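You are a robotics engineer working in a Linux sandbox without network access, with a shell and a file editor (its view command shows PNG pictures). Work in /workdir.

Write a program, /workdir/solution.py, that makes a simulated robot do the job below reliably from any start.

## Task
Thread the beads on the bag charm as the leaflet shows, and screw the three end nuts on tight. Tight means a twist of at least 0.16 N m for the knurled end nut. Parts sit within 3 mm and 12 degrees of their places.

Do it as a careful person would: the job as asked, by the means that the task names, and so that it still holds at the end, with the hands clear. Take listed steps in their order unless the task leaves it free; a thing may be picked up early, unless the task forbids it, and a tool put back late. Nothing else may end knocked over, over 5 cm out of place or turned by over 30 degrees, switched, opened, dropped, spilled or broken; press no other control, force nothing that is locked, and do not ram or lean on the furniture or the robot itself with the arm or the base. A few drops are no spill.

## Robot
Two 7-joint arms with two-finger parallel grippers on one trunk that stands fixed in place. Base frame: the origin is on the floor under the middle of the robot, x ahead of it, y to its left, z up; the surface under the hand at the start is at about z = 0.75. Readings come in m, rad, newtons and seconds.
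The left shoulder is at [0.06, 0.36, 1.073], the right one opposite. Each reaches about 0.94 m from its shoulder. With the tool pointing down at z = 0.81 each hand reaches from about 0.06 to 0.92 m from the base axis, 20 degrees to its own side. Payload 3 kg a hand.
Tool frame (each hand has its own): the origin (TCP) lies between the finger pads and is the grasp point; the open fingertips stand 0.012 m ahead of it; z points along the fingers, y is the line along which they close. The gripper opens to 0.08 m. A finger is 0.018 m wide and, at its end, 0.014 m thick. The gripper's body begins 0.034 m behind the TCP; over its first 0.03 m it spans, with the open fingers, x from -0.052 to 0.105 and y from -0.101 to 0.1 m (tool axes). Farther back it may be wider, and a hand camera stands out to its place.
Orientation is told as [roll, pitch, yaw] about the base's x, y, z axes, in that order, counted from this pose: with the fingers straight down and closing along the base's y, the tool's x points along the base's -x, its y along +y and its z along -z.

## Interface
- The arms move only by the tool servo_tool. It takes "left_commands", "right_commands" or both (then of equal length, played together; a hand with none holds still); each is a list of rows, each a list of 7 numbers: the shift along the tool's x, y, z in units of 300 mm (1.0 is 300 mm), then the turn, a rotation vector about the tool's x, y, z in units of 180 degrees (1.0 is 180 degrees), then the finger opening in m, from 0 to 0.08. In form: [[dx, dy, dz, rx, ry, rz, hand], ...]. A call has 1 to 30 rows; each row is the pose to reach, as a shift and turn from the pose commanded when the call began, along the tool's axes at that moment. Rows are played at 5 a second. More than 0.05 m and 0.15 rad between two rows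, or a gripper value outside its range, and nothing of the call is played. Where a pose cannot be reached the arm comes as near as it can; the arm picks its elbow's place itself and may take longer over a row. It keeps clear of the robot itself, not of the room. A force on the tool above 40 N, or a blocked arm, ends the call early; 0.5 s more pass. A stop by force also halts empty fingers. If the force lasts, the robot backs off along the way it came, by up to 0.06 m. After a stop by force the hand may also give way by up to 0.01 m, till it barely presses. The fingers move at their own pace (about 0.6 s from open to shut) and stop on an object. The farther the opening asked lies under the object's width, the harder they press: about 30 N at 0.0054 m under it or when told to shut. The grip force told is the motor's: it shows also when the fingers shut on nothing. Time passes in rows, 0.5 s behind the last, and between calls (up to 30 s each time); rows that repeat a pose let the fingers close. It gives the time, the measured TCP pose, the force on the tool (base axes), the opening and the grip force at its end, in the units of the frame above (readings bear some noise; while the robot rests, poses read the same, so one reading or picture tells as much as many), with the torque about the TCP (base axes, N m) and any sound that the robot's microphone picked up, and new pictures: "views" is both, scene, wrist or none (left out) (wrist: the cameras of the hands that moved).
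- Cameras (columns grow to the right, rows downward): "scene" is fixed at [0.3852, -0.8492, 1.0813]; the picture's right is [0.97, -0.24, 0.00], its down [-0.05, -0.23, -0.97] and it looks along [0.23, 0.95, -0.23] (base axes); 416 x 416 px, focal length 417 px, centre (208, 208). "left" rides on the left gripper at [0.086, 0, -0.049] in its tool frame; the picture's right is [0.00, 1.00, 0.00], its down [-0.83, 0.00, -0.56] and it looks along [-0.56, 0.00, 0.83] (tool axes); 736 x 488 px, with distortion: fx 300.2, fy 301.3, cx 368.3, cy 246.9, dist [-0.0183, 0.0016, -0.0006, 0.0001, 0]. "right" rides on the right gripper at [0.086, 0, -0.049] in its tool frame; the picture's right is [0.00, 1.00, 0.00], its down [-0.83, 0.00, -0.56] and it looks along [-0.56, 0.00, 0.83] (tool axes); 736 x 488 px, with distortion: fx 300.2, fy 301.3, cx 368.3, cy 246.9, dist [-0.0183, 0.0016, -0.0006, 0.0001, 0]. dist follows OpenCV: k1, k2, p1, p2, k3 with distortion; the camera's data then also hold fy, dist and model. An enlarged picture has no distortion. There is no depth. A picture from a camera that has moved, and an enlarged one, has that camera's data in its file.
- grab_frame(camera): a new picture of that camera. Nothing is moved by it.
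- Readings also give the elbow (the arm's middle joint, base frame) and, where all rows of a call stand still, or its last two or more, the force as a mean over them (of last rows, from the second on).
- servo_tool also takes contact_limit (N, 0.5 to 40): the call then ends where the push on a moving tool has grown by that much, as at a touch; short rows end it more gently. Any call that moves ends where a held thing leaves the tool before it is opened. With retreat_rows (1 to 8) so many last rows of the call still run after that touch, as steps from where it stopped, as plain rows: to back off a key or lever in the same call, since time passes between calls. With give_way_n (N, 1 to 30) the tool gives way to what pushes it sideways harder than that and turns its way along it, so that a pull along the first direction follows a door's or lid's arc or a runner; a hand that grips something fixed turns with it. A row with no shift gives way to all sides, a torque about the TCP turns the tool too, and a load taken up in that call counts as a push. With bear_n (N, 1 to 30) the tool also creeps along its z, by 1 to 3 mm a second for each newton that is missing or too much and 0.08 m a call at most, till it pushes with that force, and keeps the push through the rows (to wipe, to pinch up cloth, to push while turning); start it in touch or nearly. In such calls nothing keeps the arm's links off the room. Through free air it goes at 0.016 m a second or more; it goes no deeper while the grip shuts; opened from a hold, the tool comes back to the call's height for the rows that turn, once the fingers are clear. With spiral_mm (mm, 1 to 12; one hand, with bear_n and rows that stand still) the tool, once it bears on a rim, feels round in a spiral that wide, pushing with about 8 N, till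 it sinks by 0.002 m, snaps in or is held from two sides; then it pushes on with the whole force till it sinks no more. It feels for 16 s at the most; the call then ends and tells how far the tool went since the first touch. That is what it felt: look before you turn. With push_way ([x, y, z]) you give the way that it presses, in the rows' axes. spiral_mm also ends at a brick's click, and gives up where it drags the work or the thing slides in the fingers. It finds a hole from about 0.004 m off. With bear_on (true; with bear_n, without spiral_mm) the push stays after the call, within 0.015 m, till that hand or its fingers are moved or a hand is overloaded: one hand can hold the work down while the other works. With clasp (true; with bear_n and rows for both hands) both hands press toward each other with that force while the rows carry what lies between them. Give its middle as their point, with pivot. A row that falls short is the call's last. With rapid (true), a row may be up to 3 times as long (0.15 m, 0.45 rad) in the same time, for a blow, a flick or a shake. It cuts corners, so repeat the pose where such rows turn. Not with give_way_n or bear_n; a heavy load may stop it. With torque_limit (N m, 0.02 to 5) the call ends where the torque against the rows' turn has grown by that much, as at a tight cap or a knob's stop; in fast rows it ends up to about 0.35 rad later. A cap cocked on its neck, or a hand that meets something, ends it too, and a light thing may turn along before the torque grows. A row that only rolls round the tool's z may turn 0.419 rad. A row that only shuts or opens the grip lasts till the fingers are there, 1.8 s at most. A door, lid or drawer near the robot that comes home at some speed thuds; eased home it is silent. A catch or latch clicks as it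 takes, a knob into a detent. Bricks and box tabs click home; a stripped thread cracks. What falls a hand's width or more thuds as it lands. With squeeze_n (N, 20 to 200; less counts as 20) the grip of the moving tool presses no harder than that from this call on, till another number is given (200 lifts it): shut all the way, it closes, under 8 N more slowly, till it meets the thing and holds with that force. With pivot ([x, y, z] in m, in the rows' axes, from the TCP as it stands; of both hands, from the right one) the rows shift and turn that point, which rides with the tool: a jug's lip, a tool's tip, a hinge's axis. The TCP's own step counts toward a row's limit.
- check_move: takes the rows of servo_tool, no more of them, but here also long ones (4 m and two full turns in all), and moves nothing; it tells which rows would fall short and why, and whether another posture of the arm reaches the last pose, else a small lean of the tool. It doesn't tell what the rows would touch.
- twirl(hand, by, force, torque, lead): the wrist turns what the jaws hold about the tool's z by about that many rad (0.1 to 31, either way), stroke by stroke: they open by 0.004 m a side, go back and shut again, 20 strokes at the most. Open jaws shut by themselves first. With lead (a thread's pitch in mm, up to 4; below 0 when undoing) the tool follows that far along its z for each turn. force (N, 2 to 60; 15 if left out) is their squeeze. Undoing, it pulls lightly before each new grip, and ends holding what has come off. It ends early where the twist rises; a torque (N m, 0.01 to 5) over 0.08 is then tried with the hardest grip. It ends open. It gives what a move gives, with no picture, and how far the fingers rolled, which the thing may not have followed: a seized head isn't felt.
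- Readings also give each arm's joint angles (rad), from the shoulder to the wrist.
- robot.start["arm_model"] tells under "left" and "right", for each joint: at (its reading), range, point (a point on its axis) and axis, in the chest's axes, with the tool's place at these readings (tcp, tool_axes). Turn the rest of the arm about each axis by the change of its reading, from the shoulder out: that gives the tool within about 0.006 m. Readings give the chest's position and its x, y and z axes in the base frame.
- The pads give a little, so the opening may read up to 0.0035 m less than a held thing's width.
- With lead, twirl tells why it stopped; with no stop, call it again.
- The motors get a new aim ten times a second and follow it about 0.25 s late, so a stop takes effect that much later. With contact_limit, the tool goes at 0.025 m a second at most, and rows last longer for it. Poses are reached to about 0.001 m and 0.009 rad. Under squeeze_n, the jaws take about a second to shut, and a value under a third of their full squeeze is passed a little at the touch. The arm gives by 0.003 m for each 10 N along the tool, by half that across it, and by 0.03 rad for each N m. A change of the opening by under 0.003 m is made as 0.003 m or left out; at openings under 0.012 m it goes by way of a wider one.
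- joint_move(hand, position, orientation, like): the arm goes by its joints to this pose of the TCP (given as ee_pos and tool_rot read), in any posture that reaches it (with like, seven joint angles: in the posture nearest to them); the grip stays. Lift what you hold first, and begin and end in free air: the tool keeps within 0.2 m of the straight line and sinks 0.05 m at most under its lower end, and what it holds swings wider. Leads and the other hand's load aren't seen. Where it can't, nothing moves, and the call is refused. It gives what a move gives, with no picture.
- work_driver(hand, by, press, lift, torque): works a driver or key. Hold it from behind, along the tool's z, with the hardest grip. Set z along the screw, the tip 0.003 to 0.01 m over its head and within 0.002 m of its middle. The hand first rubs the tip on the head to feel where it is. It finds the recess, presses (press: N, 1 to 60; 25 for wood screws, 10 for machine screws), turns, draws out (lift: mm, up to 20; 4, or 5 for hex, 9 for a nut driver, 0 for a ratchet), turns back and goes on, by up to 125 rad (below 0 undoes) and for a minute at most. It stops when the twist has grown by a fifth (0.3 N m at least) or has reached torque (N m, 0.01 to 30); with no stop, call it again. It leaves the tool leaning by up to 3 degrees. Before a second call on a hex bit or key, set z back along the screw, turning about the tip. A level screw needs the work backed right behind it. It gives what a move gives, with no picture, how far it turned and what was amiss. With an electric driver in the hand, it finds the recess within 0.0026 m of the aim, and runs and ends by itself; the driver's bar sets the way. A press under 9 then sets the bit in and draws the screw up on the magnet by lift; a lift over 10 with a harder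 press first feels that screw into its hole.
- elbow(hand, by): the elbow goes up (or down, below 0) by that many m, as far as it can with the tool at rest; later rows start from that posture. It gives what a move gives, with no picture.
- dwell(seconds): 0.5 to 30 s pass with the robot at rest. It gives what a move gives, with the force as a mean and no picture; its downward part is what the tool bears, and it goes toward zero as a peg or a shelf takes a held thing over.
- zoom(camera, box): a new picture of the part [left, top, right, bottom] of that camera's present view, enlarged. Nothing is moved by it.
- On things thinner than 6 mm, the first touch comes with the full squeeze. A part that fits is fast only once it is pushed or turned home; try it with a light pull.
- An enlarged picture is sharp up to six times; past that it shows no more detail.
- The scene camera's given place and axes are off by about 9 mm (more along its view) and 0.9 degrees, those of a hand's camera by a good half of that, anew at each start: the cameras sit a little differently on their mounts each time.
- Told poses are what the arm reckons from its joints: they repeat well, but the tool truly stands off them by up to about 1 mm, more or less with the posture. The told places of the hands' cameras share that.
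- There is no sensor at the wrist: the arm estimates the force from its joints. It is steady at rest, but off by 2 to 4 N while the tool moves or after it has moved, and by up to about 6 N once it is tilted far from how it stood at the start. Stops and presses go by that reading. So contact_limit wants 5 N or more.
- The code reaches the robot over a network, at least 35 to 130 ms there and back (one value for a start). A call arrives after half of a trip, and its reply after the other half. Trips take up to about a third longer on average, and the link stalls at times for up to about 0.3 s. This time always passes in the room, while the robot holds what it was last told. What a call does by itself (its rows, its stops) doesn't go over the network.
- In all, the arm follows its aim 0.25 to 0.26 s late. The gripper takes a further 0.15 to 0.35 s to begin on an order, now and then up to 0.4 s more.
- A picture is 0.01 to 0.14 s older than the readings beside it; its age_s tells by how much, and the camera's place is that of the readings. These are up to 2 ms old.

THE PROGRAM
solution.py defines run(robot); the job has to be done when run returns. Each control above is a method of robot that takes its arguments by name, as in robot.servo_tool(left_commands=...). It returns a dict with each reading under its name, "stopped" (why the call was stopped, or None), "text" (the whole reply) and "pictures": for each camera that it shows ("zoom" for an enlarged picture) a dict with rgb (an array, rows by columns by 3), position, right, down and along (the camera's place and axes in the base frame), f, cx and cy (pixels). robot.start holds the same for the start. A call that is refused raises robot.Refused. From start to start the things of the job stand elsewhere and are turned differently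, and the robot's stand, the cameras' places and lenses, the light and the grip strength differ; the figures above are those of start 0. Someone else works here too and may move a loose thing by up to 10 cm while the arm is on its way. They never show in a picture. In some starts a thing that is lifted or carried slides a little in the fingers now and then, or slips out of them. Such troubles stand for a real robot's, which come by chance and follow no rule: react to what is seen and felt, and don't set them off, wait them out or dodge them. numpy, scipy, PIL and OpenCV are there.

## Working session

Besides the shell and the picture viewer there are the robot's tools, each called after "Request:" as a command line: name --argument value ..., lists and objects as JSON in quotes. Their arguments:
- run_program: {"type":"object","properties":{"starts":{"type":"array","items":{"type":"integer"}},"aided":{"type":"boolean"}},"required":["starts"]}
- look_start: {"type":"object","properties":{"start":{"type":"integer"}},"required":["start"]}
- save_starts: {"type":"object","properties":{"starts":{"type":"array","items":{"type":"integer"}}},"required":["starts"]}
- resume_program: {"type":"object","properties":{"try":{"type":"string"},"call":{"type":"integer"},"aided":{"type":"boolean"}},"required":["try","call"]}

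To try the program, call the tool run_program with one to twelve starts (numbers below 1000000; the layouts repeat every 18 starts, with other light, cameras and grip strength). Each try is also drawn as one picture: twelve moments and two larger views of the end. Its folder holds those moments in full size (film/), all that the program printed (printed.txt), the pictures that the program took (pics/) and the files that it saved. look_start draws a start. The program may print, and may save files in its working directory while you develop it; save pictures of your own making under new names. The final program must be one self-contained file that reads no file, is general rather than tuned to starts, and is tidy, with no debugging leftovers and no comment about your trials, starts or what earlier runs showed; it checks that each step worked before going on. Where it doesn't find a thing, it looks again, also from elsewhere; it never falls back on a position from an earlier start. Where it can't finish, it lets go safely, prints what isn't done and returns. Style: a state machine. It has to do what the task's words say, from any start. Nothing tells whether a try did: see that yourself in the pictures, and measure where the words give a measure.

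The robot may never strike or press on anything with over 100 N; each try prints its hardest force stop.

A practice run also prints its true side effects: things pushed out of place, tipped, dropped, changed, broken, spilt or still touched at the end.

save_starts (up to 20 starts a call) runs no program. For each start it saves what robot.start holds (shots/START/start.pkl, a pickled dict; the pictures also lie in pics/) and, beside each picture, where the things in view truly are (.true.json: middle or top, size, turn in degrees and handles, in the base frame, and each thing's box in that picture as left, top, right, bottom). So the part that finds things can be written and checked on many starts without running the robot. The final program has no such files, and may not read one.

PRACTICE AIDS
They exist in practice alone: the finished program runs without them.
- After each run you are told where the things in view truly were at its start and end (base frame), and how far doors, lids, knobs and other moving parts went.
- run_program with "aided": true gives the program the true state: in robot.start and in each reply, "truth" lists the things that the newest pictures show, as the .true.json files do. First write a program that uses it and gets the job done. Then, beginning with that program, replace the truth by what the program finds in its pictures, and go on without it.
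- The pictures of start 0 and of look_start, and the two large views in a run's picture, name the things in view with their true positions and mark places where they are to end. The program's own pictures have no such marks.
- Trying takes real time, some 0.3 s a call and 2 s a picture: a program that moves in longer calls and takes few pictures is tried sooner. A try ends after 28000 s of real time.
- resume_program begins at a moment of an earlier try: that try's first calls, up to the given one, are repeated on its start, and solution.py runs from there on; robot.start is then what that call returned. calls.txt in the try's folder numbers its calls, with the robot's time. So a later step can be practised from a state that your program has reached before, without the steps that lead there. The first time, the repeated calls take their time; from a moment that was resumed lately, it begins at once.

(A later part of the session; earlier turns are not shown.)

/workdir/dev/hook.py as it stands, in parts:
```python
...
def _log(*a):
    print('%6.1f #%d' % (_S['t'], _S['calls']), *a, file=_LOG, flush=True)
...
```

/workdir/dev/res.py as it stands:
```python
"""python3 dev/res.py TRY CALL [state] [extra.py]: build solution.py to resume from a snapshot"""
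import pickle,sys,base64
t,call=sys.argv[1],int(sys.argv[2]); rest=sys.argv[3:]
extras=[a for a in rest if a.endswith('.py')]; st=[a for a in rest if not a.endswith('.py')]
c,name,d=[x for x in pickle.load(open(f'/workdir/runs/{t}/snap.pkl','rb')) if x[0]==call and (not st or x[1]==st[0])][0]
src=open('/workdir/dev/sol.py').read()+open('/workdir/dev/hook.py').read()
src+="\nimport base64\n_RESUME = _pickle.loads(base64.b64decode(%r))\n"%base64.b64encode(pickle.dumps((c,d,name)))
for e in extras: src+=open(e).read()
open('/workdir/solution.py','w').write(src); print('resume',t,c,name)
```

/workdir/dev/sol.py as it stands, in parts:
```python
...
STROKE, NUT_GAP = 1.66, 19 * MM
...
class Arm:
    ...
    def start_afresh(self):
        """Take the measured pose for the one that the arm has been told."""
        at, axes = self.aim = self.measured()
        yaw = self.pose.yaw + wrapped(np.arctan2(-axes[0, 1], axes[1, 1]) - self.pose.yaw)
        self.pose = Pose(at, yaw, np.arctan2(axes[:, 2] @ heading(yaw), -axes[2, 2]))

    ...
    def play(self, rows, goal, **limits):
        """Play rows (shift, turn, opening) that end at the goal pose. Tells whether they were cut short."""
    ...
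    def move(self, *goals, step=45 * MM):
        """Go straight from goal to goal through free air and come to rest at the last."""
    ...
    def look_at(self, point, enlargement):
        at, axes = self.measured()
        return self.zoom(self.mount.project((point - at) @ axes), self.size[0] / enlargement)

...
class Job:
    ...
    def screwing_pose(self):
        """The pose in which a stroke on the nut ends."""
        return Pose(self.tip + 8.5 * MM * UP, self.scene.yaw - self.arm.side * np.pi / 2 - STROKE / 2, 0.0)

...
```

Request:
run_program --starts '[20,24,26,29,30,34,18,22,27,28,31,32]' --aided true

```text
start 20: the program ran to its end; ended at 793 s after 372 calls; force stops 0; side effects: none; picture: runs/020_start20/film.png
truly, at the start (base frame, m): barrel bead middle [0.713, 0.312, 0.767], turned 108.0 degrees; barrel bead middle [0.794, -0.129, 0.756], turned 90.0 degrees; barrel bead middle [0.608, 0.371, 0.769], turned -173.0 degrees; barrel bead middle [0.542, -0.151, 0.768], turned -167.0 degrees; barrel bead middle [0.795, 0.272, 0.755], turned 142.0 degrees; barrel bead middle [0.737, -0.052, 0.769], turned -147.0 degrees; barrel bead middle [0.748, 0.337, 0.769], turned 9.0 degrees; barrel bead middle [0.642, -0.135, 0.767], turned -78.0 degrees; barrel bead middle [0.661, 0.228, 0.768], turned 107.0 degrees; barrel bead middle [0.533, -0.092, 0.769], turned -170.0 degrees; knurled end nut middle [0.57, 0.261, 0.769], turned 61.0 degrees; knurled end nut middle [0.561, 0.071, 0.769], turned 6.0 degrees; knurled end nut middle [0.592, 0.01, 0.769], turned 167.0 degrees; charm bar middle [0.66, 0.1, 0.817], turned -90.0 degrees; charm work board middle [0.65, 0.1, 0.779], turned -90.0 degrees; pink t-shirt middle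 [0.625, -0.438, 0.776], its own corners (two of the hem, then the upper outer ends) [[0.57, -0.461, 0.756], [0.596, -0.414, 0.752], [0.634, -0.471, 0.751], [0.624, -0.292, 0.757]], the middle of its top edge [0.665, -0.4, 0.752], 20% lying open
truly, at the end (base frame, m): barrel bead middle [0.659, 0.135, 0.815], turned 94.0 degrees; barrel bead middle [0.659, 0.135, 0.827], turned 136.0 degrees; barrel bead middle [0.659, 0.135, 0.84], turned -167.0 degrees; barrel bead middle [0.66, 0.065, 0.827], turned -156.0 degrees; barrel bead middle [0.661, 0.1, 0.827], turned 112.0 degrees; barrel bead middle [0.661, 0.1, 0.84], turned -129.0 degrees; barrel bead middle [0.661, 0.1, 0.855], turned 36.0 degrees; barrel bead middle [0.659, 0.065, 0.815], turned -64.0 degrees; barrel bead middle [0.661, 0.1, 0.816], turned 108.0 degrees; barrel bead middle [0.66, 0.065, 0.84], turned -178.0 degrees; knurled end nut middle [0.66, 0.135, 0.854], turned 61.0 degrees; knurled end nut middle [0.66, 0.1, 0.869], turned 99.0 degrees; knurled end nut middle [0.66, 0.065, 0.854], turned -122.0 degrees; pink t-shirt middle [0.625, -0.438, 0.776], its own corners (two of the hem, then the upper outer ends) [[0.57, -0.461, 0.756], [0.596, -0.414, 0.752], [0.634, -0.471, 0.751], [0.624, -0.292, 0.757]], the middle of its top edge [0.665, -0.4, 0.752], 20% lying open; charm bar middle [0.66, 0.1, 0.817], turned -90.0 degrees; shipping label middle [0.655, -0.66, 0.825], turned -90.0 degrees
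All beads are threaded and the three end nuts are tight.

start 24: the program ran to its end; ended at 842 s after 425 calls; force stops 0; side effects: none; picture: runs/020_start24/film.png
truly, at the start (base frame, m): barrel bead middle [0.641, 0.145, 0.767], turned -176.0 degrees; barrel bead middle [0.743, -0.185, 0.768], turned -52.0 degrees; barrel bead middle [0.63, 0.295, 0.758], turned 177.0 degrees; barrel bead middle [0.605, -0.12, 0.768], turned -90.0 degrees; barrel bead middle [0.742, 0.192, 0.767], turned -135.0 degrees; barrel bead middle [0.645, -0.224, 0.769], turned 165.0 degrees; barrel bead middle [0.484, 0.15, 0.757], turned -19.0 degrees; barrel bead middle [0.585, -0.22, 0.767], turned -34.0 degrees; barrel bead middle [0.796, 0.141, 0.756], turned -90.0 degrees; barrel bead middle [0.541, -0.187, 0.769], turned -157.0 degrees; knurled end nut middle [0.599, 0.085, 0.769], turned -15.0 degrees; knurled end nut middle [0.58, 0.0, 0.769], turned -90.0 degrees; knurled end nut middle [0.556, -0.14, 0.769], turned -60.0 degrees; charm bar middle [0.66, 0.0, 0.817], turned -90.0 degrees; pink t-shirt middle [0.625, -0.538, 0.776], its own corners (two of the hem, then the upper outer ends) [[0.57, -0.561, 0.756], [0.595, -0.514, 0.752], [0.634, -0.572, 0.751], [0.623, -0.392, 0.757]], the middle of its top edge [0.664, -0.5, 0.752], 20% lying open
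truly, at the end (base frame, m): barrel bead middle [0.659, 0.035, 0.815], turned 161.0 degrees; barrel bead middle [0.66, -0.036, 0.827], turned -69.0 degrees; barrel bead middle [0.66, 0.0, 0.855], turned 33.0 degrees; barrel bead middle [0.66, 0.001, 0.816], turned -70.0 degrees; barrel bead middle [0.66, 0.0, 0.827], turned -90.0 degrees; barrel bead middle [0.66, 0.0, 0.84], turned -178.0 degrees; barrel bead middle [0.66, 0.035, 0.84], turned -73.0 degrees; barrel bead middle [0.661, -0.035, 0.815], turned -8.0 degrees; barrel bead middle [0.66, 0.035, 0.827], turned -176.0 degrees; barrel bead middle [0.66, -0.035, 0.84], turned -133.0 degrees; knurled end nut middle [0.66, 0.035, 0.854], turned -6.0 degrees; knurled end nut middle [0.66, 0.0, 0.869], turned 18.0 degrees; knurled end nut middle [0.66, -0.035, 0.854], turned -39.0 degrees; pink t-shirt middle [0.625, -0.538, 0.776], its own corners (two of the hem, then the upper outer ends) [[0.57, -0.561, 0.756], [0.595, -0.514, 0.752], [0.634, -0.572, 0.751], [0.623, -0.392, 0.757]], the middle of its top edge [0.664, -0.5, 0.752], 20% lying open
Setback: the left arm was stopped: stopped in row 5 (left hand): the held thing left the tool; the commanded pose is now the measured one
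All beads are threaded and the three end nuts are tight.

start 26: the program ran to its end; ended at 924 s after 423 calls; force stops 0; side effects: none; picture: runs/020_start26/film.png
truly, at the start (base frame, m): barrel bead middle [0.802, 0.227, 0.767], turned -55.0 degrees; barrel bead middle [0.822, -0.083, 0.768], turned 104.0 degrees; barrel bead middle [0.663, 0.044, 0.769], turned -111.0 degrees; barrel bead middle [0.634, -0.242, 0.768], turned -121.0 degrees; barrel bead middle [0.785, 0.12, 0.767], turned 102.0 degrees; barrel bead middle [0.815, -0.196, 0.769], turned -127.0 degrees; barrel bead middle [0.624, 0.193, 0.769], turned -75.0 degrees; barrel bead middle [0.819, -0.253, 0.767], turned 17.0 degrees; barrel bead middle [0.698, 0.182, 0.768], turned -117.0 degrees; barrel bead middle [0.55, -0.152, 0.757], turned -51.0 degrees; knurled end nut middle [0.608, 0.116, 0.769], turned 121.0 degrees; knurled end nut middle [0.589, -0.04, 0.769], turned 143.0 degrees; knurled end nut middle [0.629, -0.191, 0.769], turned -157.0 degrees; charm bar middle [0.71, 0.0, 0.817], turned -90.0 degrees; charm work board middle [0.7, 0.0, 0.779], turned -90.0 degrees; pink t-shirt middle [0.675, -0.538, 0.776], its own corners (two of the hem, then the upper outer ends) [[0.62, -0.561, 0.756], [0.646, -0.514, 0.752], [0.684, -0.571, 0.751], [0.674, -0.392, 0.757]], the middle of its top edge [0.715, -0.499, 0.752], 20% lying open
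truly, at the end (base frame, m): barrel bead middle [0.71, 0.0, 0.827], turned -77.0 degrees; barrel bead middle [0.71, -0.001, 0.816], turned 116.0 degrees; barrel bead middle [0.71, 0.034, 0.84], turned -158.0 degrees; barrel bead middle [0.71, -0.034, 0.827], turned -137.0 degrees; barrel bead middle [0.71, 0.034, 0.815], turned 61.0 degrees; barrel bead middle [0.711, 0.0, 0.84], turned -120.0 degrees; barrel bead middle [0.711, 0.0, 0.855], turned -75.0 degrees; barrel bead middle [0.71, -0.035, 0.815], turned 47.0 degrees; barrel bead middle [0.71, 0.034, 0.827], turned -123.0 degrees; barrel bead middle [0.71, -0.034, 0.84], turned -21.0 degrees; knurled end nut middle [0.608, 0.116, 0.769], turned 121.0 degrees; knurled end nut middle [0.589, -0.04, 0.769], turned 143.0 degrees; knurled end nut middle [0.71, -0.035, 0.854], turned -89.0 degrees; pink t-shirt middle [0.675, -0.538, 0.776], its own corners (two of the hem, then the upper outer ends) [[0.62, -0.561, 0.756], [0.646, -0.514, 0.752], [0.684, -0.571, 0.751], [0.674, -0.392, 0.757]], the middle of its top edge [0.715, -0.499, 0.752], 20% lying open
Setback: the fingers did not close on the gold part
The nut does not come tight.
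Not done: nut on the right pin, nut on the left pin, nut on the middle pin

start 29: the program ran to its end; ended at 844 s after 378 calls; force stops 0; side effects: none; picture: runs/020_start29/film.png
truly, at the start (base frame, m): barrel bead middle [0.738, 0.27, 0.767], turned -34.0 degrees; barrel bead middle [0.681, -0.03, 0.768], turned 140.0 degrees; barrel bead middle [0.573, 0.216, 0.769], turned -79.0 degrees; barrel bead middle [0.813, -0.174, 0.768], turned -128.0 degrees; barrel bead middle [0.719, 0.237, 0.767], turned -65.0 degrees; barrel bead middle [0.793, -0.005, 0.769], turned -5.0 degrees; barrel bead middle [0.79, 0.336, 0.769], turned 171.0 degrees; barrel bead middle [0.683, -0.138, 0.767], turned 15.0 degrees; barrel bead middle [0.781, 0.25, 0.768], turned -126.0 degrees; barrel bead middle [0.628, -0.086, 0.769], turned -57.0 degrees; knurled end nut middle [0.584, 0.266, 0.769], turned 156.0 degrees; knurled end nut middle [0.586, 0.112, 0.769], turned -33.0 degrees; knurled end nut middle [0.582, 0.034, 0.769], turned 167.0 degrees; charm bar middle [0.71, 0.1, 0.817], turned -90.0 degrees; pink t-shirt middle [0.675, -0.438, 0.776], its own corners (two of the hem, then the upper outer ends) [[0.62, -0.461, 0.756], [0.646, -0.414, 0.752], [0.684, -0.471, 0.751], [0.674, -0.292, 0.757]], the middle of its top edge [0.715, -0.399, 0.752], 20% lying open; charm work board middle [0.7, 0.1, 0.779], turned -90.0 degrees
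truly, at the end (base frame, m): barrel bead middle [0.709, 0.099, 0.827], turned -68.0 degrees; barrel bead middle [0.709, 0.099, 0.816], turned 150.0 degrees; barrel bead middle [0.709, 0.1, 0.855], turned -79.0 degrees; barrel bead middle [0.71, 0.064, 0.827], turned -123.0 degrees; barrel bead middle [0.709, 0.135, 0.815], turned -52.0 degrees; barrel bead middle [0.709, 0.1, 0.84], turned 19.0 degrees; barrel bead middle [0.71, 0.134, 0.84], turned 138.0 degrees; barrel bead middle [0.71, 0.065, 0.815], turned 18.0 degrees; barrel bead middle [0.71, 0.134, 0.827], turned -131.0 degrees; barrel bead middle [0.71, 0.065, 0.84], turned -75.0 degrees; knurled end nut middle [0.584, 0.266, 0.769], turned 156.0 degrees; knurled end nut middle [0.586, 0.112, 0.769], turned -33.0 degrees; knurled end nut middle [0.71, 0.065, 0.854], turned 162.0 degrees; pink t-shirt middle [0.675, -0.438, 0.776], its own corners (two of the hem, then the upper outer ends) [[0.62, -0.461, 0.756], [0.646, -0.414, 0.752], [0.684, -0.471, 0.751], [0.674, -0.292, 0.757]], the middle of its top edge [0.715, -0.399, 0.752], 20% lying open
The nut does not come tight.
Not done: nut on the right pin, nut on the left pin, nut on the middle pin

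start 30: the program ran to its end; ended at 986 s after 509 calls; force stops 0; side effects: none; picture: runs/020_start30/film.png
truly, at the start (base frame, m): barrel bead middle [0.686, 0.104, 0.767], turned -47.0 degrees; barrel bead middle [0.654, -0.205, 0.768], turned 29.0 degrees; barrel bead middle [0.541, 0.086, 0.769], turned -98.0 degrees; barrel bead middle [0.608, -0.221, 0.768], turned 18.0 degrees; barrel bead middle [0.676, 0.151, 0.767], turned 66.0 degrees; barrel bead middle [0.757, -0.134, 0.769], turned 151.0 degrees; barrel bead middle [0.739, 0.264, 0.769], turned -27.0 degrees; barrel bead middle [0.733, -0.246, 0.767], turned 88.0 degrees; barrel bead middle [0.773, 0.216, 0.768], turned -36.0 degrees; barrel bead middle [0.537, -0.062, 0.769], turned -93.0 degrees; knurled end nut middle [0.583, 0.047, 0.769], turned 77.0 degrees; knurled end nut middle [0.58, 0.0, 0.769], turned -90.0 degrees; knurled end nut middle [0.579, -0.083, 0.769], turned 26.0 degrees; charm bar middle [0.66, 0.0, 0.817], turned -90.0 degrees; charm work board middle [0.65, 0.0, 0.779], turned -90.0 degrees; pink t-shirt middle [0.625, -0.538, 0.776], its own corners (two of the hem, then the upper outer ends) [[0.57, -0.561, 0.756], [0.596, -0.514, 0.752], [0.634, -0.571, 0.751], [0.624, -0.392, 0.757]], the middle of its top edge [0.665, -0.5, 0.752], 20% lying open
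truly, at the end (base frame, m): barrel bead middle [0.66, 0.0, 0.827], turned -24.0 degrees; barrel bead middle [0.66, 0.0, 0.816], turned 34.0 degrees; barrel bead middle [0.66, 0.0, 0.855], turned -111.0 degrees; barrel bead middle [0.661, -0.035, 0.827], turned 19.0 degrees; barrel bead middle [0.661, 0.035, 0.815], turned 71.0 degrees; barrel bead middle [0.66, 0.001, 0.84], turned 153.0 degrees; barrel bead middle [0.661, 0.036, 0.84], turned 22.0 degrees; barrel bead middle [0.66, -0.035, 0.815], turned 91.0 degrees; barrel bead middle [0.661, 0.036, 0.827], turned -103.0 degrees; barrel bead middle [0.661, -0.035, 0.84], turned -112.0 degrees; knurled end nut middle [0.66, 0.0, 0.869], turned 69.0 degrees; knurled end nut middle [0.66, 0.035, 0.854], turned 2.0 degrees; knurled end nut middle [0.66, -0.035, 0.854], turned 98.0 degrees; pink t-shirt middle [0.625, -0.538, 0.776], its own corners (two of the hem, then the upper outer ends) [[0.57, -0.561, 0.756], [0.596, -0.514, 0.752], [0.634, -0.571, 0.751], [0.624, -0.392, 0.757]], the middle of its top edge [0.665, -0.5, 0.752], 20% lying open
Setback: the left arm was stopped: stopped in row 6 (left hand): the held thing left the tool; the commanded pose is now the measured one
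Setback: the nut part does not go onto the pin
All beads are threaded and the three end nuts are tight.

start 34: the program ran to its end; ended at 909 s after 391 calls; force stops 0; side effects: none; picture: runs/020_start34/film.png
truly, at the start (base frame, m): barrel bead middle [0.797, 0.21, 0.767], turned 100.0 degrees; barrel bead middle [0.685, -0.108, 0.768], turned 18.0 degrees; barrel bead middle [0.787, 0.395, 0.757], turned 81.0 degrees; barrel bead middle [0.669, -0.051, 0.768], turned -137.0 degrees; barrel bead middle [0.812, 0.266, 0.767], turned 57.0 degrees; barrel bead middle [0.809, -0.013, 0.769], turned -96.0 degrees; barrel bead middle [0.665, 0.283, 0.769], turned -176.0 degrees; barrel bead middle [0.712, -0.169, 0.767], turned -155.0 degrees; barrel bead middle [0.679, 0.316, 0.768], turned -102.0 degrees; barrel bead middle [0.583, -0.032, 0.769], turned -83.0 degrees; knurled end nut middle [0.624, 0.212, 0.769], turned -67.0 degrees; knurled end nut middle [0.611, 0.127, 0.769], turned -59.0 degrees; knurled end nut middle [0.618, -0.003, 0.769], turned 102.0 degrees; charm bar middle [0.71, 0.1, 0.817], turned -90.0 degrees; charm work board middle [0.7, 0.1, 0.779], turned -90.0 degrees; pink t-shirt middle [0.675, -0.438, 0.776], its own corners (two of the hem, then the upper outer ends) [[0.62, -0.461, 0.756], [0.645, -0.414, 0.752], [0.684, -0.472, 0.751], [0.673, -0.292, 0.757]], the middle of its top edge [0.714, -0.4, 0.752], 20% lying open
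truly, at the end (base frame, m): barrel bead middle [0.71, 0.134, 0.815], turned 60.0 degrees; barrel bead middle [0.709, 0.065, 0.827], turned 19.0 degrees; barrel bead middle [0.71, 0.1, 0.855], turned -85.0 degrees; barrel bead middle [0.71, 0.099, 0.816], turned -128.0 degrees; barrel bead middle [0.71, 0.1, 0.827], turned 35.0 degrees; barrel bead middle [0.71, 0.1, 0.84], turned -71.0 degrees; barrel bead middle [0.71, 0.134, 0.84], turned 155.0 degrees; barrel bead middle [0.709, 0.065, 0.815], turned 169.0 degrees; barrel bead middle [0.71, 0.134, 0.827], turned -81.0 degrees; barrel bead middle [0.709, 0.065, 0.84], turned -112.0 degrees; knurled end nut middle [0.624, 0.212, 0.769], turned -67.0 degrees; knurled end nut middle [0.611, 0.127, 0.769], turned -59.0 degrees; knurled end nut middle [0.71, 0.065, 0.854], turned 132.0 degrees; pink t-shirt middle [0.675, -0.438, 0.776], its own corners (two of the hem, then the upper outer ends) [[0.62, -0.461, 0.756], [0.645, -0.414, 0.752], [0.684, -0.472, 0.751], [0.673, -0.292, 0.757]], the middle of its top edge [0.714, -0.4, 0.752], 20% lying open
The nut does not come tight.
Not done: nut on the right pin, nut on the left pin, nut on the middle pin

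start 18: the program ran to its end; ended at 933 s after 460 calls; force stops 0; side effects: none; picture: runs/020_start18/film.png
truly, at the start (base frame, m): barrel bead middle [0.835, 0.161, 0.755], turned -72.0 degrees; barrel bead middle [0.752, -0.201, 0.768], turned 118.0 degrees; barrel bead middle [0.637, 0.246, 0.758], turned -179.0 degrees; barrel bead middle [0.582, -0.307, 0.768], turned 122.0 degrees; barrel bead middle [0.635, 0.041, 0.767], turned -94.0 degrees; barrel bead middle [0.65, -0.187, 0.769], turned -7.0 degrees; barrel bead middle [0.551, 0.202, 0.769], turned 172.0 degrees; barrel bead middle [0.695, -0.32, 0.767], turned -174.0 degrees; barrel bead middle [0.758, 0.096, 0.768], turned 175.0 degrees; barrel bead middle [0.544, -0.209, 0.769], turned -35.0 degrees; knurled end nut middle [0.576, 0.091, 0.769], turned 75.0 degrees; knurled end nut middle [0.521, -0.106, 0.769], turned -134.0 degrees; knurled end nut middle [0.558, -0.174, 0.769], turned 31.0 degrees; charm bar middle [0.66, -0.05, 0.817], turned -90.0 degrees; charm work board middle [0.65, -0.05, 0.779], turned -90.0 degrees
truly, at the end (base frame, m): barrel bead middle [0.659, -0.05, 0.827], turned -77.0 degrees; barrel bead middle [0.66, -0.084, 0.827], turned 142.0 degrees; barrel bead middle [0.659, -0.049, 0.855], turned -170.0 degrees; barrel bead middle [0.66, -0.014, 0.827], turned -180.0 degrees; barrel bead middle [0.66, -0.015, 0.815], turned -172.0 degrees; barrel bead middle [0.659, -0.049, 0.84], turned -12.0 degrees; barrel bead middle [0.66, -0.014, 0.84], turned 172.0 degrees; barrel bead middle [0.66, -0.084, 0.815], turned -158.0 degrees; barrel bead middle [0.659, -0.05, 0.816], turned -166.0 degrees; barrel bead middle [0.66, -0.084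, 0.84], turned -25.0 degrees; knurled end nut middle [0.66, -0.014, 0.854], turned 89.0 degrees; knurled end nut middle [0.66, -0.049, 0.869], turned 2.0 degrees; knurled end nut middle [0.66, -0.084, 0.854], turned 52.0 degrees; pink t-shirt middle [0.625, -0.588, 0.776], its own corners (two of the hem, then the upper outer ends) [[0.57, -0.611, 0.756], [0.596, -0.564, 0.752], [0.634, -0.621, 0.751], [0.624, -0.442, 0.757]], the middle of its top edge [0.665, -0.55, 0.752], 20% lying open
Setback: the fingers came down on something
All beads are threaded and the three end nuts are tight.

start 22: the program ran to its end; ended at 933 s after 450 calls; force stops 0; side effects: none; picture: runs/020_start22/film.png
truly, at the start (base frame, m): barrel bead middle [0.739, 0.141, 0.767], turned -161.0 degrees; barrel bead middle [0.849, -0.177, 0.758], turned -97.0 degrees; barrel bead middle [0.605, 0.158, 0.769], turned 51.0 degrees; barrel bead middle [0.655, -0.07, 0.768], turned -90.0 degrees; barrel bead middle [0.814, 0.251, 0.767], turned -149.0 degrees; barrel bead middle [0.73, -0.121, 0.769], turned 149.0 degrees; barrel bead middle [0.655, 0.075, 0.769], turned 55.0 degrees; barrel bead middle [0.698, -0.203, 0.767], turned 16.0 degrees; barrel bead middle [0.695, 0.232, 0.768], turned 28.0 degrees; barrel bead middle [0.56, -0.138, 0.757], turned -76.0 degrees; knurled end nut middle [0.642, 0.115, 0.769], turned 158.0 degrees; knurled end nut middle [0.635, 0.019, 0.769], turned 26.0 degrees; knurled end nut middle [0.628, -0.028, 0.769], turned -141.0 degrees; charm bar middle [0.71, 0.05, 0.817], turned -90.0 degrees; pink t-shirt middle [0.675, -0.488, 0.776], its own corners (two of the hem, then the upper outer ends) [[0.62, -0.511,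 0.756], [0.646, -0.464, 0.752], [0.684, -0.521, 0.751], [0.674, -0.342, 0.757]], the middle of its top edge [0.715, -0.449, 0.752], 20% lying open; charm work board middle [0.7, 0.05, 0.779], turned -90.0 degrees
truly, at the end (base frame, m): barrel bead middle [0.711, 0.085, 0.815], turned -35.0 degrees; barrel bead middle [0.711, 0.016, 0.827], turned 6.0 degrees; barrel bead middle [0.71, 0.085, 0.84], turned 29.0 degrees; barrel bead middle [0.71, 0.05, 0.816], turned -88.0 degrees; barrel bead middle [0.71, 0.05, 0.827], turned -154.0 degrees; barrel bead middle [0.71, 0.051, 0.84], turned 165.0 degrees; barrel bead middle [0.71, 0.051, 0.855], turned 24.0 degrees; barrel bead middle [0.711, 0.015, 0.815], turned 26.0 degrees; barrel bead middle [0.71, 0.085, 0.827], turned 9.0 degrees; barrel bead middle [0.711, 0.015, 0.84], turned -27.0 degrees; knurled end nut middle [0.71, 0.085, 0.854], turned 148.0 degrees; knurled end nut middle [0.71, 0.05, 0.869], turned 115.0 degrees; knurled end nut middle [0.71, 0.015, 0.854], turned -136.0 degrees; pink t-shirt middle [0.675, -0.488, 0.776], its own corners (two of the hem, then the upper outer ends) [[0.62, -0.511, 0.756], [0.646, -0.464, 0.752], [0.684, -0.521, 0.751], [0.674, -0.342, 0.757]], the middle of its top edge [0.715, -0.449, 0.752], 20% lying open
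Setback: the fingers came down on something
All beads are threaded and the three end nuts are tight.

start 27: the program ran to its end; ended at 1054 s after 506 calls; force stops 0; side effects: none; picture: runs/020_start27/film.png
truly, at the start (base frame, m): barrel bead middle [0.793, 0.246, 0.767], turned 6.0 degrees; barrel bead middle [0.871, -0.127, 0.768], turned 84.0 degrees; barrel bead middle [0.705, 0.377, 0.769], turned 114.0 degrees; barrel bead middle [0.734, -0.19, 0.756], turned 147.0 degrees; barrel bead middle [0.869, 0.316, 0.767], turned -23.0 degrees; barrel bead middle [0.87, -0.084, 0.769], turned -26.0 degrees; barrel bead middle [0.69, 0.325, 0.769], turned -173.0 degrees; barrel bead middle [0.711, -0.035, 0.767], turned 176.0 degrees; barrel bead middle [0.831, 0.308, 0.768], turned -131.0 degrees; barrel bead middle [0.599, -0.019, 0.758], turned 77.0 degrees; knurled end nut middle [0.658, 0.201, 0.769], turned -108.0 degrees; knurled end nut middle [0.68, 0.1, 0.769], turned -90.0 degrees; knurled end nut middle [0.675, 0.045, 0.769], turned -90.0 degrees; charm bar middle [0.76, 0.1, 0.817], turned -90.0 degrees; charm work board middle [0.75, 0.1, 0.779], turned -90.0 degrees
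truly, at the end (base frame, m): barrel bead middle [0.76, 0.136, 0.815], turned -7.0 degrees; barrel bead middle [0.76, 0.134, 0.827], turned 72.0 degrees; barrel bead middle [0.76, 0.134, 0.84], turned -24.0 degrees; barrel bead middle [0.759, 0.064, 0.827], turned 150.0 degrees; barrel bead middle [0.76, 0.099, 0.827], turned -59.0 degrees; barrel bead middle [0.76, 0.099, 0.84], turned 35.0 degrees; barrel bead middle [0.759, 0.065, 0.84], turned -177.0 degrees; barrel bead middle [0.759, 0.066, 0.815], turned -176.0 degrees; barrel bead middle [0.761, 0.1, 0.816], turned -168.0 degrees; barrel bead middle [0.76, 0.1, 0.855], turned 82.0 degrees; knurled end nut middle [0.76, 0.135, 0.854], turned -114.0 degrees; knurled end nut middle [0.76, 0.1, 0.869], turned -119.0 degrees; knurled end nut middle [0.76, 0.065, 0.854], turned -125.0 degrees; pink t-shirt middle [0.725, -0.438, 0.776], its own corners (two of the hem, then the upper outer ends) [[0.67, -0.461, 0.756], [0.696, -0.414, 0.752], [0.734, -0.471, 0.751], [0.724, -0.292, 0.757]], the middle of its top edge [0.765, -0.399, 0.752], 20% lying open
All beads are threaded and the three end nuts are tight.

start 28: the program ran to its end; ended at 1092 s after 532 calls; force stops 0; side effects: none; picture: runs/020_start28/film.png
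truly, at the start (base frame, m): barrel bead middle [0.744, 0.191, 0.767], turned -117.0 degrees; barrel bead middle [0.776, -0.126, 0.768], turned -103.0 degrees; barrel bead middle [0.826, 0.345, 0.769], turned -29.0 degrees; barrel bead middle [0.806, -0.167, 0.768], turned -86.0 degrees; barrel bead middle [0.895, 0.274, 0.755], turned 75.0 degrees; barrel bead middle [0.813, 0.019, 0.769], turned 84.0 degrees; barrel bead middle [0.78, 0.354, 0.769], turned 172.0 degrees; barrel bead middle [0.684, -0.213, 0.755], turned -155.0 degrees; barrel bead middle [0.876, 0.195, 0.768], turned 85.0 degrees; barrel bead middle [0.6, 0.018, 0.758], turned 90.0 degrees; knurled end nut middle [0.704, 0.158, 0.769], turned -176.0 degrees; knurled end nut middle [0.68, 0.1, 0.769], turned -90.0 degrees; knurled end nut middle [0.675, 0.045, 0.769], turned -90.0 degrees; charm bar middle [0.76, 0.1, 0.817], turned -90.0 degrees; charm work board middle [0.75, 0.1, 0.779], turned -90.0 degrees
truly, at the end (base frame, m): barrel bead middle [0.761, 0.136, 0.815], turned 110.0 degrees; barrel bead middle [0.759, 0.066, 0.827], turned -80.0 degrees; barrel bead middle [0.759, 0.065, 0.84], turned -51.0 degrees; barrel bead middle [0.76, 0.136, 0.827], turned -83.0 degrees; barrel bead middle [0.76, 0.101, 0.827], turned -3.0 degrees; barrel bead middle [0.76, 0.101, 0.84], turned 34.0 degrees; barrel bead middle [0.76, 0.136, 0.84], turned 130.0 degrees; barrel bead middle [0.76, 0.066, 0.815], turned -115.0 degrees; barrel bead middle [0.759, 0.101, 0.816], turned 48.0 degrees; barrel bead middle [0.76, 0.102, 0.855], turned -95.0 degrees; knurled end nut middle [0.76, 0.136, 0.854], turned -32.0 degrees; knurled end nut middle [0.76, 0.101, 0.869], turned -128.0 degrees;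 knurled end nut middle [0.76, 0.066, 0.854], turned -143.0 degrees; pink t-shirt middle [0.725, -0.438, 0.776], its own corners (two of the hem, then the upper outer ends) [[0.67, -0.461, 0.756], [0.696, -0.414, 0.752], [0.734, -0.471, 0.751], [0.724, -0.292, 0.757]], the middle of its top edge [0.765, -0.399, 0.752], 20% lying open
All beads are threaded and the three end nuts are tight.

start 31: the program ran to its end; ended at 857 s after 416 calls; force stops 0; side effects: none; picture: runs/020_start31/film.png
truly, at the start (base frame, m): barrel bead middle [0.715, 0.228, 0.767], turned 95.0 degrees; barrel bead middle [0.777, -0.097, 0.768], turned 163.0 degrees; barrel bead middle [0.535, 0.228, 0.769], turned -164.0 degrees; barrel bead middle [0.6, -0.181, 0.768], turned -3.0 degrees; barrel bead middle [0.662, 0.17, 0.767], turned 113.0 degrees; barrel bead middle [0.643, -0.074, 0.769], turned 162.0 degrees; barrel bead middle [0.718, 0.346, 0.758], turned -178.0 degrees; barrel bead middle [0.682, -0.19, 0.767], turned -149.0 degrees; barrel bead middle [0.665, 0.218, 0.768], turned 180.0 degrees; barrel bead middle [0.554, -0.062, 0.769], turned 140.0 degrees; knurled end nut middle [0.556, 0.194, 0.769], turned 150.0 degrees; knurled end nut middle [0.576, 0.082, 0.769], turned 141.0 degrees; knurled end nut middle [0.566, -0.121, 0.769], turned 105.0 degrees; charm bar middle [0.66, 0.05, 0.817], turned -90.0 degrees; charm work board middle [0.65, 0.05, 0.779], turned -90.0 degrees
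truly, at the end (base frame, m): barrel bead middle [0.659, 0.051, 0.827], turned 120.0 degrees; barrel bead middle [0.659, 0.085, 0.827], turned -143.0 degrees; barrel bead middle [0.66, 0.085, 0.84], turned -150.0 degrees; barrel bead middle [0.66, 0.015, 0.827], turned 4.0 degrees; barrel bead middle [0.659, 0.085, 0.815], turned 102.0 degrees; barrel bead middle [0.66, 0.051, 0.84], turned -157.0 degrees; barrel bead middle [0.66, 0.051, 0.855], turned -43.0 degrees; barrel bead middle [0.66, 0.016, 0.815], turned -151.0 degrees; barrel bead middle [0.659, 0.051, 0.816], turned -170.0 degrees; barrel bead middle [0.661, 0.015, 0.84], turned 127.0 degrees; knurled end nut middle [0.66, 0.085, 0.854], turned -149.0 degrees; knurled end nut middle [0.66, 0.05, 0.869], turned 97.0 degrees; knurled end nut middle [0.66, 0.015, 0.854], turned 131.0 degrees; pink t-shirt middle [0.625, -0.488, 0.776], its own corners (two of the hem, then the upper outer ends) [[0.57, -0.511, 0.756], [0.595, -0.464, 0.752], [0.634, -0.522, 0.751], [0.623, -0.342, 0.757]], the middle of its top edge [0.664, -0.45, 0.752], 20% lying open
Setback: the fingers did not close on the teal part
All beads are threaded and the three end nuts are tight.

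start 32: the program ran to its end; ended at 938 s after 467 calls; force stops 0; side effects: none; picture: runs/020_start32/film.png
truly, at the start (base frame, m): barrel bead middle [0.841, 0.1, 0.767], turned -155.0 degrees; barrel bead middle [0.833, -0.089, 0.768], turned -8.0 degrees; barrel bead middle [0.592, 0.1, 0.758], turned -76.0 degrees; barrel bead middle [0.622, -0.23, 0.768], turned -66.0 degrees; barrel bead middle [0.85, 0.136, 0.767], turned 158.0 degrees; barrel bead middle [0.756, -0.213, 0.769], turned -90.0 degrees; barrel bead middle [0.711, 0.29, 0.757], turned -96.0 degrees; barrel bead middle [0.689, -0.221, 0.767], turned 21.0 degrees; barrel bead middle [0.754, 0.146, 0.768], turned -39.0 degrees; barrel bead middle [0.647, -0.093, 0.769], turned -56.0 degrees; knurled end nut middle [0.686, 0.137, 0.769], turned 146.0 degrees; knurled end nut middle [0.68, 0.0, 0.769], turned -90.0 degrees; knurled end nut middle [0.695, -0.107, 0.769], turned 36.0 degrees; charm bar middle [0.76, 0.0, 0.817], turned -90.0 degrees; charm work board middle [0.75, 0.0, 0.779], turned -90.0 degrees
truly, at the end (base frame, m): barrel bead middle [0.759, 0.001, 0.827], turned 130.0 degrees; barrel bead middle [0.76, 0.001, 0.816], turned 29.0 degrees; barrel bead middle [0.76, 0.001, 0.855], turned -179.0 degrees; barrel bead middle [0.761, -0.034, 0.827], turned -60.0 degrees; barrel bead middle [0.76, 0.035, 0.815], turned -103.0 degrees; barrel bead middle [0.759, 0.001, 0.84], turned -97.0 degrees; barrel bead middle [0.761, 0.036, 0.84], turned -53.0 degrees; barrel bead middle [0.76, -0.034, 0.815], turned 25.0 degrees; barrel bead middle [0.761, 0.036, 0.827], turned -30.0 degrees; barrel bead middle [0.76, -0.034, 0.84], turned -65.0 degrees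; knurled end nut middle [0.76, 0.036, 0.854], turned 144.0 degrees; knurled end nut middle [0.76, 0.001, 0.869], turned 20.0 degrees; knurled end nut middle [0.76, -0.034, 0.854], turned 122.0 degrees
All beads are threaded and the three end nuts are tight.
```

```bash
cd /workdir; for s in 26 29 34; do echo "== $s"; grep "twirl" runs/020_start$s/log.txt | cut -c1-210 | sed 's/reply twirl//' | head -5; done; grep -h "^.*ELBOW" runs/020_*/log.txt; grep -h "  elbow" runs/020_*/log.txt | cut -c1-150 | head -8; grep -c "  elbow" runs/020_*/log.txt | tr '\n' ' '
```

```text
== 26
 558.2 #338     [0.7103, -0.0367, 0.862] [-0.2, -0.3, 0.0] gap 0.023 fingers rolled: 1.204 / strokes: 2
 587.2 #345     [0.7095, -0.0364, 0.8622] [-1.0, 0.0, 0.2] gap 0.023 fingers rolled: 1.204 / strokes: 2
 615.0 #352     [0.7101, -0.0363, 0.8624] [-1.5, -0.8, 0.0] gap 0.023 fingers rolled: 1.204 / strokes: 2
 643.2 #359     [0.7101, -0.036, 0.862] [-2.3, -0.8, 0.5] gap 0.023 fingers rolled: 1.204 / strokes: 2
 671.7 #366     [0.7095, -0.0364, 0.8624] [-0.8, -1.3, -1.8] gap 0.0221 fingers rolled: 1.204 / strokes: 2
== 29
 489.8 #291     [0.7095, 0.0643, 0.8623] [-0.7, 0.0, 0.0] gap 0.0238 fingers rolled: 1.204 / strokes: 2
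 524.6 #298     [0.7099, 0.0653, 0.8614] [-2.7, 0.7, -1.2] gap 0.0235 fingers rolled: 1.187 / strokes: 2
 561.4 #305     [0.7095, 0.065, 0.8632] [-0.9, 0.7, -0.8] gap 0.0235 fingers rolled: 1.204 / strokes: 2
 589.8 #312     [0.7094, 0.0648, 0.8617] [-1.7, 1.1, 0.0] gap 0.0235 fingers rolled: 1.204 / strokes: 2
 618.0 #319     [0.7091, 0.0645, 0.8614] [-0.9, 0.4, 0.7] gap 0.0235 fingers rolled: 1.204 / strokes: 2
== 34
 522.2 #306     [0.7104, 0.0641, 0.862] [1.3, 0.0, 0.9] gap 0.024 fingers rolled: 1.204 / strokes: 2
 550.1 #313     [0.7101, 0.0642, 0.8615] [2.1, -1.2, 0.2] gap 0.023 fingers rolled: 1.204 / strokes: 2
 579.2 #320     [0.7106, 0.0644, 0.8617] [1.4, -0.8, 0.7] gap 0.0232 fingers rolled: 1.204 / strokes: 2
 617.2 #327     [0.7107, 0.0658, 0.8617] [1.5, -0.8, -0.5] gap 0.0227 fingers rolled: 1.204 / strokes: 2
 645.3 #334     [0.7096, 0.0645, 0.8618] [1.1, -0.2, 0.5] gap 0.0232 fingers rolled: 1.204 / strokes: 2
 932.9 #460 ELBOW left y max 0.387  z min 1.134  right y min -0.452 z min 1.073
 793.4 #372 ELBOW left y max 0.372  z min 1.166  right y min -0.405 z min 1.127
 933.2 #450 ELBOW left y max 0.409  z min 1.136  right y min -0.391 z min 1.114
 841.8 #425 ELBOW left y max 0.375  z min 1.129  right y min -0.424 z min 1.210
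 924.0 #423 ELBOW left y max 0.385  z min 1.130  right y min -0.368 z min 1.107
1053.7 #506 ELBOW left y max 0.402  z min 1.107  right y min -0.472 z min 1.085
1092.0 #532 ELBOW left y max 0.371  z min 1.065  right y min -0.375 z min 1.135
 843.7 #378 ELBOW left y max 0.395  z min 1.179  right y min -0.423 z min 1.105
 986.3 #509 ELBOW left y max 0.433  z min 1.188  right y min -0.426 z min 1.123
 856.8 #416 ELBOW left y max 0.401  z min 1.130  right y min -0.413 z min 1.145
 937.6 #467 ELBOW left y max 0.453  z min 1.096  right y min -0.385 z min 1.085
 909.1 #391 ELBOW left y max 0.375  z min 1.112  right y min -0.432 z min 1.112
  82.0 #58    elbow right [0.3301, -0.2479, 1.218] -> [0.318, -0.229, 1.224] tool moved [0.0, 0.0, 0.1] took 1.1
 144.5 #97    elbow left [0.3609, 0.2751, 1.1669] -> [0.3609, 0.2749, 1.1679] tool moved [0.0, -0.1, 0.1] took 2.5
 152.9 #105    elbow right [-0.0532, -0.452, 1.3651] -> [-0.055, -0.4302, 1.3699] tool moved [0.1, -0.2, -0.2] took 1.0
 193.9 #133    elbow right [-0.0549, -0.4311, 1.3699] -> [-0.057, -0.3999, 1.3752] tool moved [0.0, 0.2, 0.0] took 1.1
 417.9 #276    elbow left [0.2911, 0.1549, 1.1792] -> [0.2911, 0.1549, 1.1792] tool moved [-0.1, -0.2, 0.1] took 2.2
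 431.0 #283    elbow right [-0.0571, -0.428, 1.3699] -> [-0.059, -0.3958, 1.375] tool moved [0.4, -0.5, 0.2] took 1.1
 444.4 #290    elbow right [0.314, -0.1551, 1.0918] -> [0.314, -0.1551, 1.0918] tool moved [-0.1, 0.0, -0.1] took 1.0
 473.3 #306    elbow right [0.3241, -0.217, 1.201] -> [0.266, -0.1571, 1.225] tool moved [0.2, 0.2, 0.3] took 1.5
runs/020_start18/log.txt:12 runs/020_start20/log.txt:3 runs/020_start22/log.txt:4 runs/020_start24/log.txt:5 runs/020_start26/log.txt:3 runs/020_start27/log.txt:8 runs/020_start28/log.txt:6 runs/020_start29/log.txt:1 runs/020_start30/log.txt:4 runs/020_start31/log.txt:2 runs/020_start32/log.txt:10 runs/020_start34/log.txt:5 
```

```bash
cd /workdir; grep -n "TIGHTEN" runs/020_start26/log.txt | head -2; cat > dev/x_tw.py <<'E'

def _prepare(job):
    def exp():
        arm, pose = job.arm, job.screwing_pose()
        pose = pose._replace(yaw=pose.yaw + 0.9 * STROKE)
        def nut():
            arm.look_at(job.tip, 4)
            t = min([t for t in _S['truth'] if 'nut' in t['name']], key=lambda t: np.linalg.norm(job.tip - t['centre']))
            return t['centre'], t['yaw']
        def tw(torque, force=60, by=1.2):
            arm.gap = NUT_GAP; arm.move(pose)
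            _log('TWIRL', torque, force, by)
            arm.reading = arm.robot.twirl(hand=arm.name, by=by, force=force, torque=torque); arm.gap = arm.opening; arm.start_afresh()
            _log('      ', nut())
        def hold(sq):
            arm.gap = NUT_GAP; arm.move(pose)
            z = np.zeros(3)
            arm.play([(z, z, 0.0)] * 3, arm.pose, squeeze_n=sq)
            _log('HOLD', sq, 'grip', arm.reading[arm.name + '_grip_force'], 'gap', arm.opening, 'T', arm.reading[arm.name + '_ft_torque'])
        _log(nut())
        for t in (0.1, 0.14, 0.17, 0.2): tw(t)
        hold(200); arm.play([(np.zeros(3), np.zeros(3), NUT_GAP)], arm.pose, squeeze_n=200)
        for t in (0.17, 0.2, 0.2, 0.25): tw(t)
    job.calibrate = exp
E
python3 dev/res.py 020_start26 336 tighten dev/x_tw.py
```

```text
208: 546.1 #336 TIGHTEN   
211: 574.8 #343 TIGHTEN   
resume 020_start26 336 tighten
```

Request:
resume_program --try "020_start26" --call 336 --aided true

```text
start 26: the program ran to its end; ended at 665 s after 28 calls; force stops 0; side effects: none; picture: runs/021_start26/film.png
truly, at the start (base frame, m): barrel bead middle [0.802, 0.227, 0.767], turned -55.0 degrees; barrel bead middle [0.822, -0.083, 0.768], turned 104.0 degrees; barrel bead middle [0.663, 0.044, 0.769], turned -111.0 degrees; barrel bead middle [0.634, -0.242, 0.768], turned -121.0 degrees; barrel bead middle [0.785, 0.12, 0.767], turned 102.0 degrees; barrel bead middle [0.815, -0.196, 0.769], turned -127.0 degrees; barrel bead middle [0.624, 0.193, 0.769], turned -75.0 degrees; barrel bead middle [0.819, -0.253, 0.767], turned 17.0 degrees; barrel bead middle [0.698, 0.182, 0.768], turned -117.0 degrees; barrel bead middle [0.55, -0.152, 0.757], turned -51.0 degrees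; knurled end nut middle [0.608, 0.116, 0.769], turned 121.0 degrees; knurled end nut middle [0.589, -0.04, 0.769], turned 143.0 degrees; knurled end nut middle [0.629, -0.191, 0.769], turned -157.0 degrees; charm bar middle [0.71, 0.0, 0.817], turned -90.0 degrees; charm work board middle [0.7, 0.0, 0.779], turned -90.0 degrees; pink t-shirt middle [0.675, -0.538, 0.776], its own corners (two of the hem, then the upper outer ends) [[0.62, -0.561, 0.756], [0.646, -0.514, 0.752], [0.684, -0.571, 0.751], [0.674, -0.392, 0.757]], the middle of its top edge [0.715, -0.499, 0.752], 20% lying open
truly, at the end (base frame, m): barrel bead middle [0.71, 0.001, 0.827], turned -77.0 degrees; barrel bead middle [0.71, 0.0, 0.816], turned 118.0 degrees; barrel bead middle [0.71, 0.036, 0.84], turned -156.0 degrees; barrel bead middle [0.709, -0.034, 0.827], turned -131.0 degrees; barrel bead middle [0.71, 0.036, 0.815], turned 61.0 degrees; barrel bead middle [0.71, 0.001, 0.84], turned -120.0 degrees; barrel bead middle [0.711, 0.0, 0.855], turned -76.0 degrees; barrel bead middle [0.71, -0.034, 0.815], turned 51.0 degrees; barrel bead middle [0.71, 0.036, 0.827], turned -121.0 degrees; barrel bead middle [0.709, -0.034, 0.84], turned -11.0 degrees; knurled end nut middle [0.608, 0.116, 0.769], turned 121.0 degrees; knurled end nut middle [0.589, -0.04, 0.769], turned 143.0 degrees; knurled end nut middle [0.71, -0.034, 0.854], turned -68.0 degrees; charm bar middle [0.71, 0.001, 0.817], turned -90.0 degrees; charm work board middle [0.7, 0.0, 0.779], turned -90.0 degrees; bag charm leaflet middle [0.954, 0.057, 0.883], turned -89.0 degrees
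```

```bash
cd /workdir; d=$(ls -d runs/*_start26 | tail -1); cut -c1-220 $d/log.txt
```

```text
   0.0 #337 ([0.71, -0.034, 0.854], -63.0)
 549.5 #338 TWIRL 0.1 60 1.2
 561.8 #339    reply twirl [0.7113, -0.036, 0.862] [-0.4, -1.4, -1.6] gap 0.023 fingers rolled: 0.0 / strokes: 2 / stopped: the twist at the wrist rose to the torque asked for
 561.8 #340        ([0.71, -0.035, 0.854], -63.0)
 563.1 #341 TWIRL 0.14 60 1.2
 579.4 #342    reply twirl [0.7101, -0.0362, 0.8622] [-1.5, 0.0, -0.8] gap 0.0235 fingers rolled: 0.995 / strokes: 2 / stopped: the twist at the wrist rose to the torque asked for
 579.4 #343        ([0.71, -0.034, 0.854], -64.0)
 581.6 #344 TWIRL 0.17 60 1.2
 597.9 #345    reply twirl [0.7105, -0.0358, 0.8622] [-3.8, -1.8, -1.9] gap 0.0235 fingers rolled: 0.995 / strokes: 2 / stopped: the twist at the wrist rose to the torque asked for
 597.9 #346        ([0.71, -0.034, 0.854], -64.0)
 600.1 #347 TWIRL 0.2 60 1.2
 608.8 #348    reply twirl [0.7099, -0.0358, 0.8618] [-1.3, 0.6, 0.1] gap 0.023 fingers rolled: 1.204 / strokes: 2
 608.8 #349        ([0.71, -0.034, 0.854], -65.0)
 613.3 #351 HOLD 200 grip 24.0 gap 0.0137 T [0.1, -0.03, 0.04]
 615.6 #353 TWIRL 0.17 60 1.2
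 632.0 #354    reply twirl [0.7107, -0.0356, 0.8621] [-1.9, 0.4, -0.4] gap 0.0235 fingers rolled: 0.995 / strokes: 2 / stopped: the twist at the wrist rose to the torque asked for
 632.0 #355        ([0.71, -0.035, 0.854], -66.0)
 634.2 #356 TWIRL 0.2 60 1.2
 642.5 #357    reply twirl [0.71, -0.0361, 0.8626] [-2.5, -1.3, -0.1] gap 0.023 fingers rolled: 1.204 / strokes: 2
 642.5 #358        ([0.71, -0.034, 0.854], -67.0)
 645.5 #359 TWIRL 0.2 60 1.2
 653.9 #360    reply twirl [0.7103, -0.0368, 0.8619] [-0.9, -0.1, 0.5] gap 0.023 fingers rolled: 1.204 / strokes: 2
 653.9 #361        ([0.71, -0.035, 0.854], -67.0)
 656.8 #362 TWIRL 0.25 60 1.2
 665.2 #363    reply twirl [0.7098, -0.0359, 0.8617] [-1.8, 0.0, -0.5] gap 0.023 fingers rolled: 1.204 / strokes: 2
 665.2 #364        ([0.71, -0.034, 0.854], -68.0)
 665.2 #364 END real 515
 665.2 #364 ELBOW left y max 0.384  z min 1.376  right y min -0.284 z min 1.225
```

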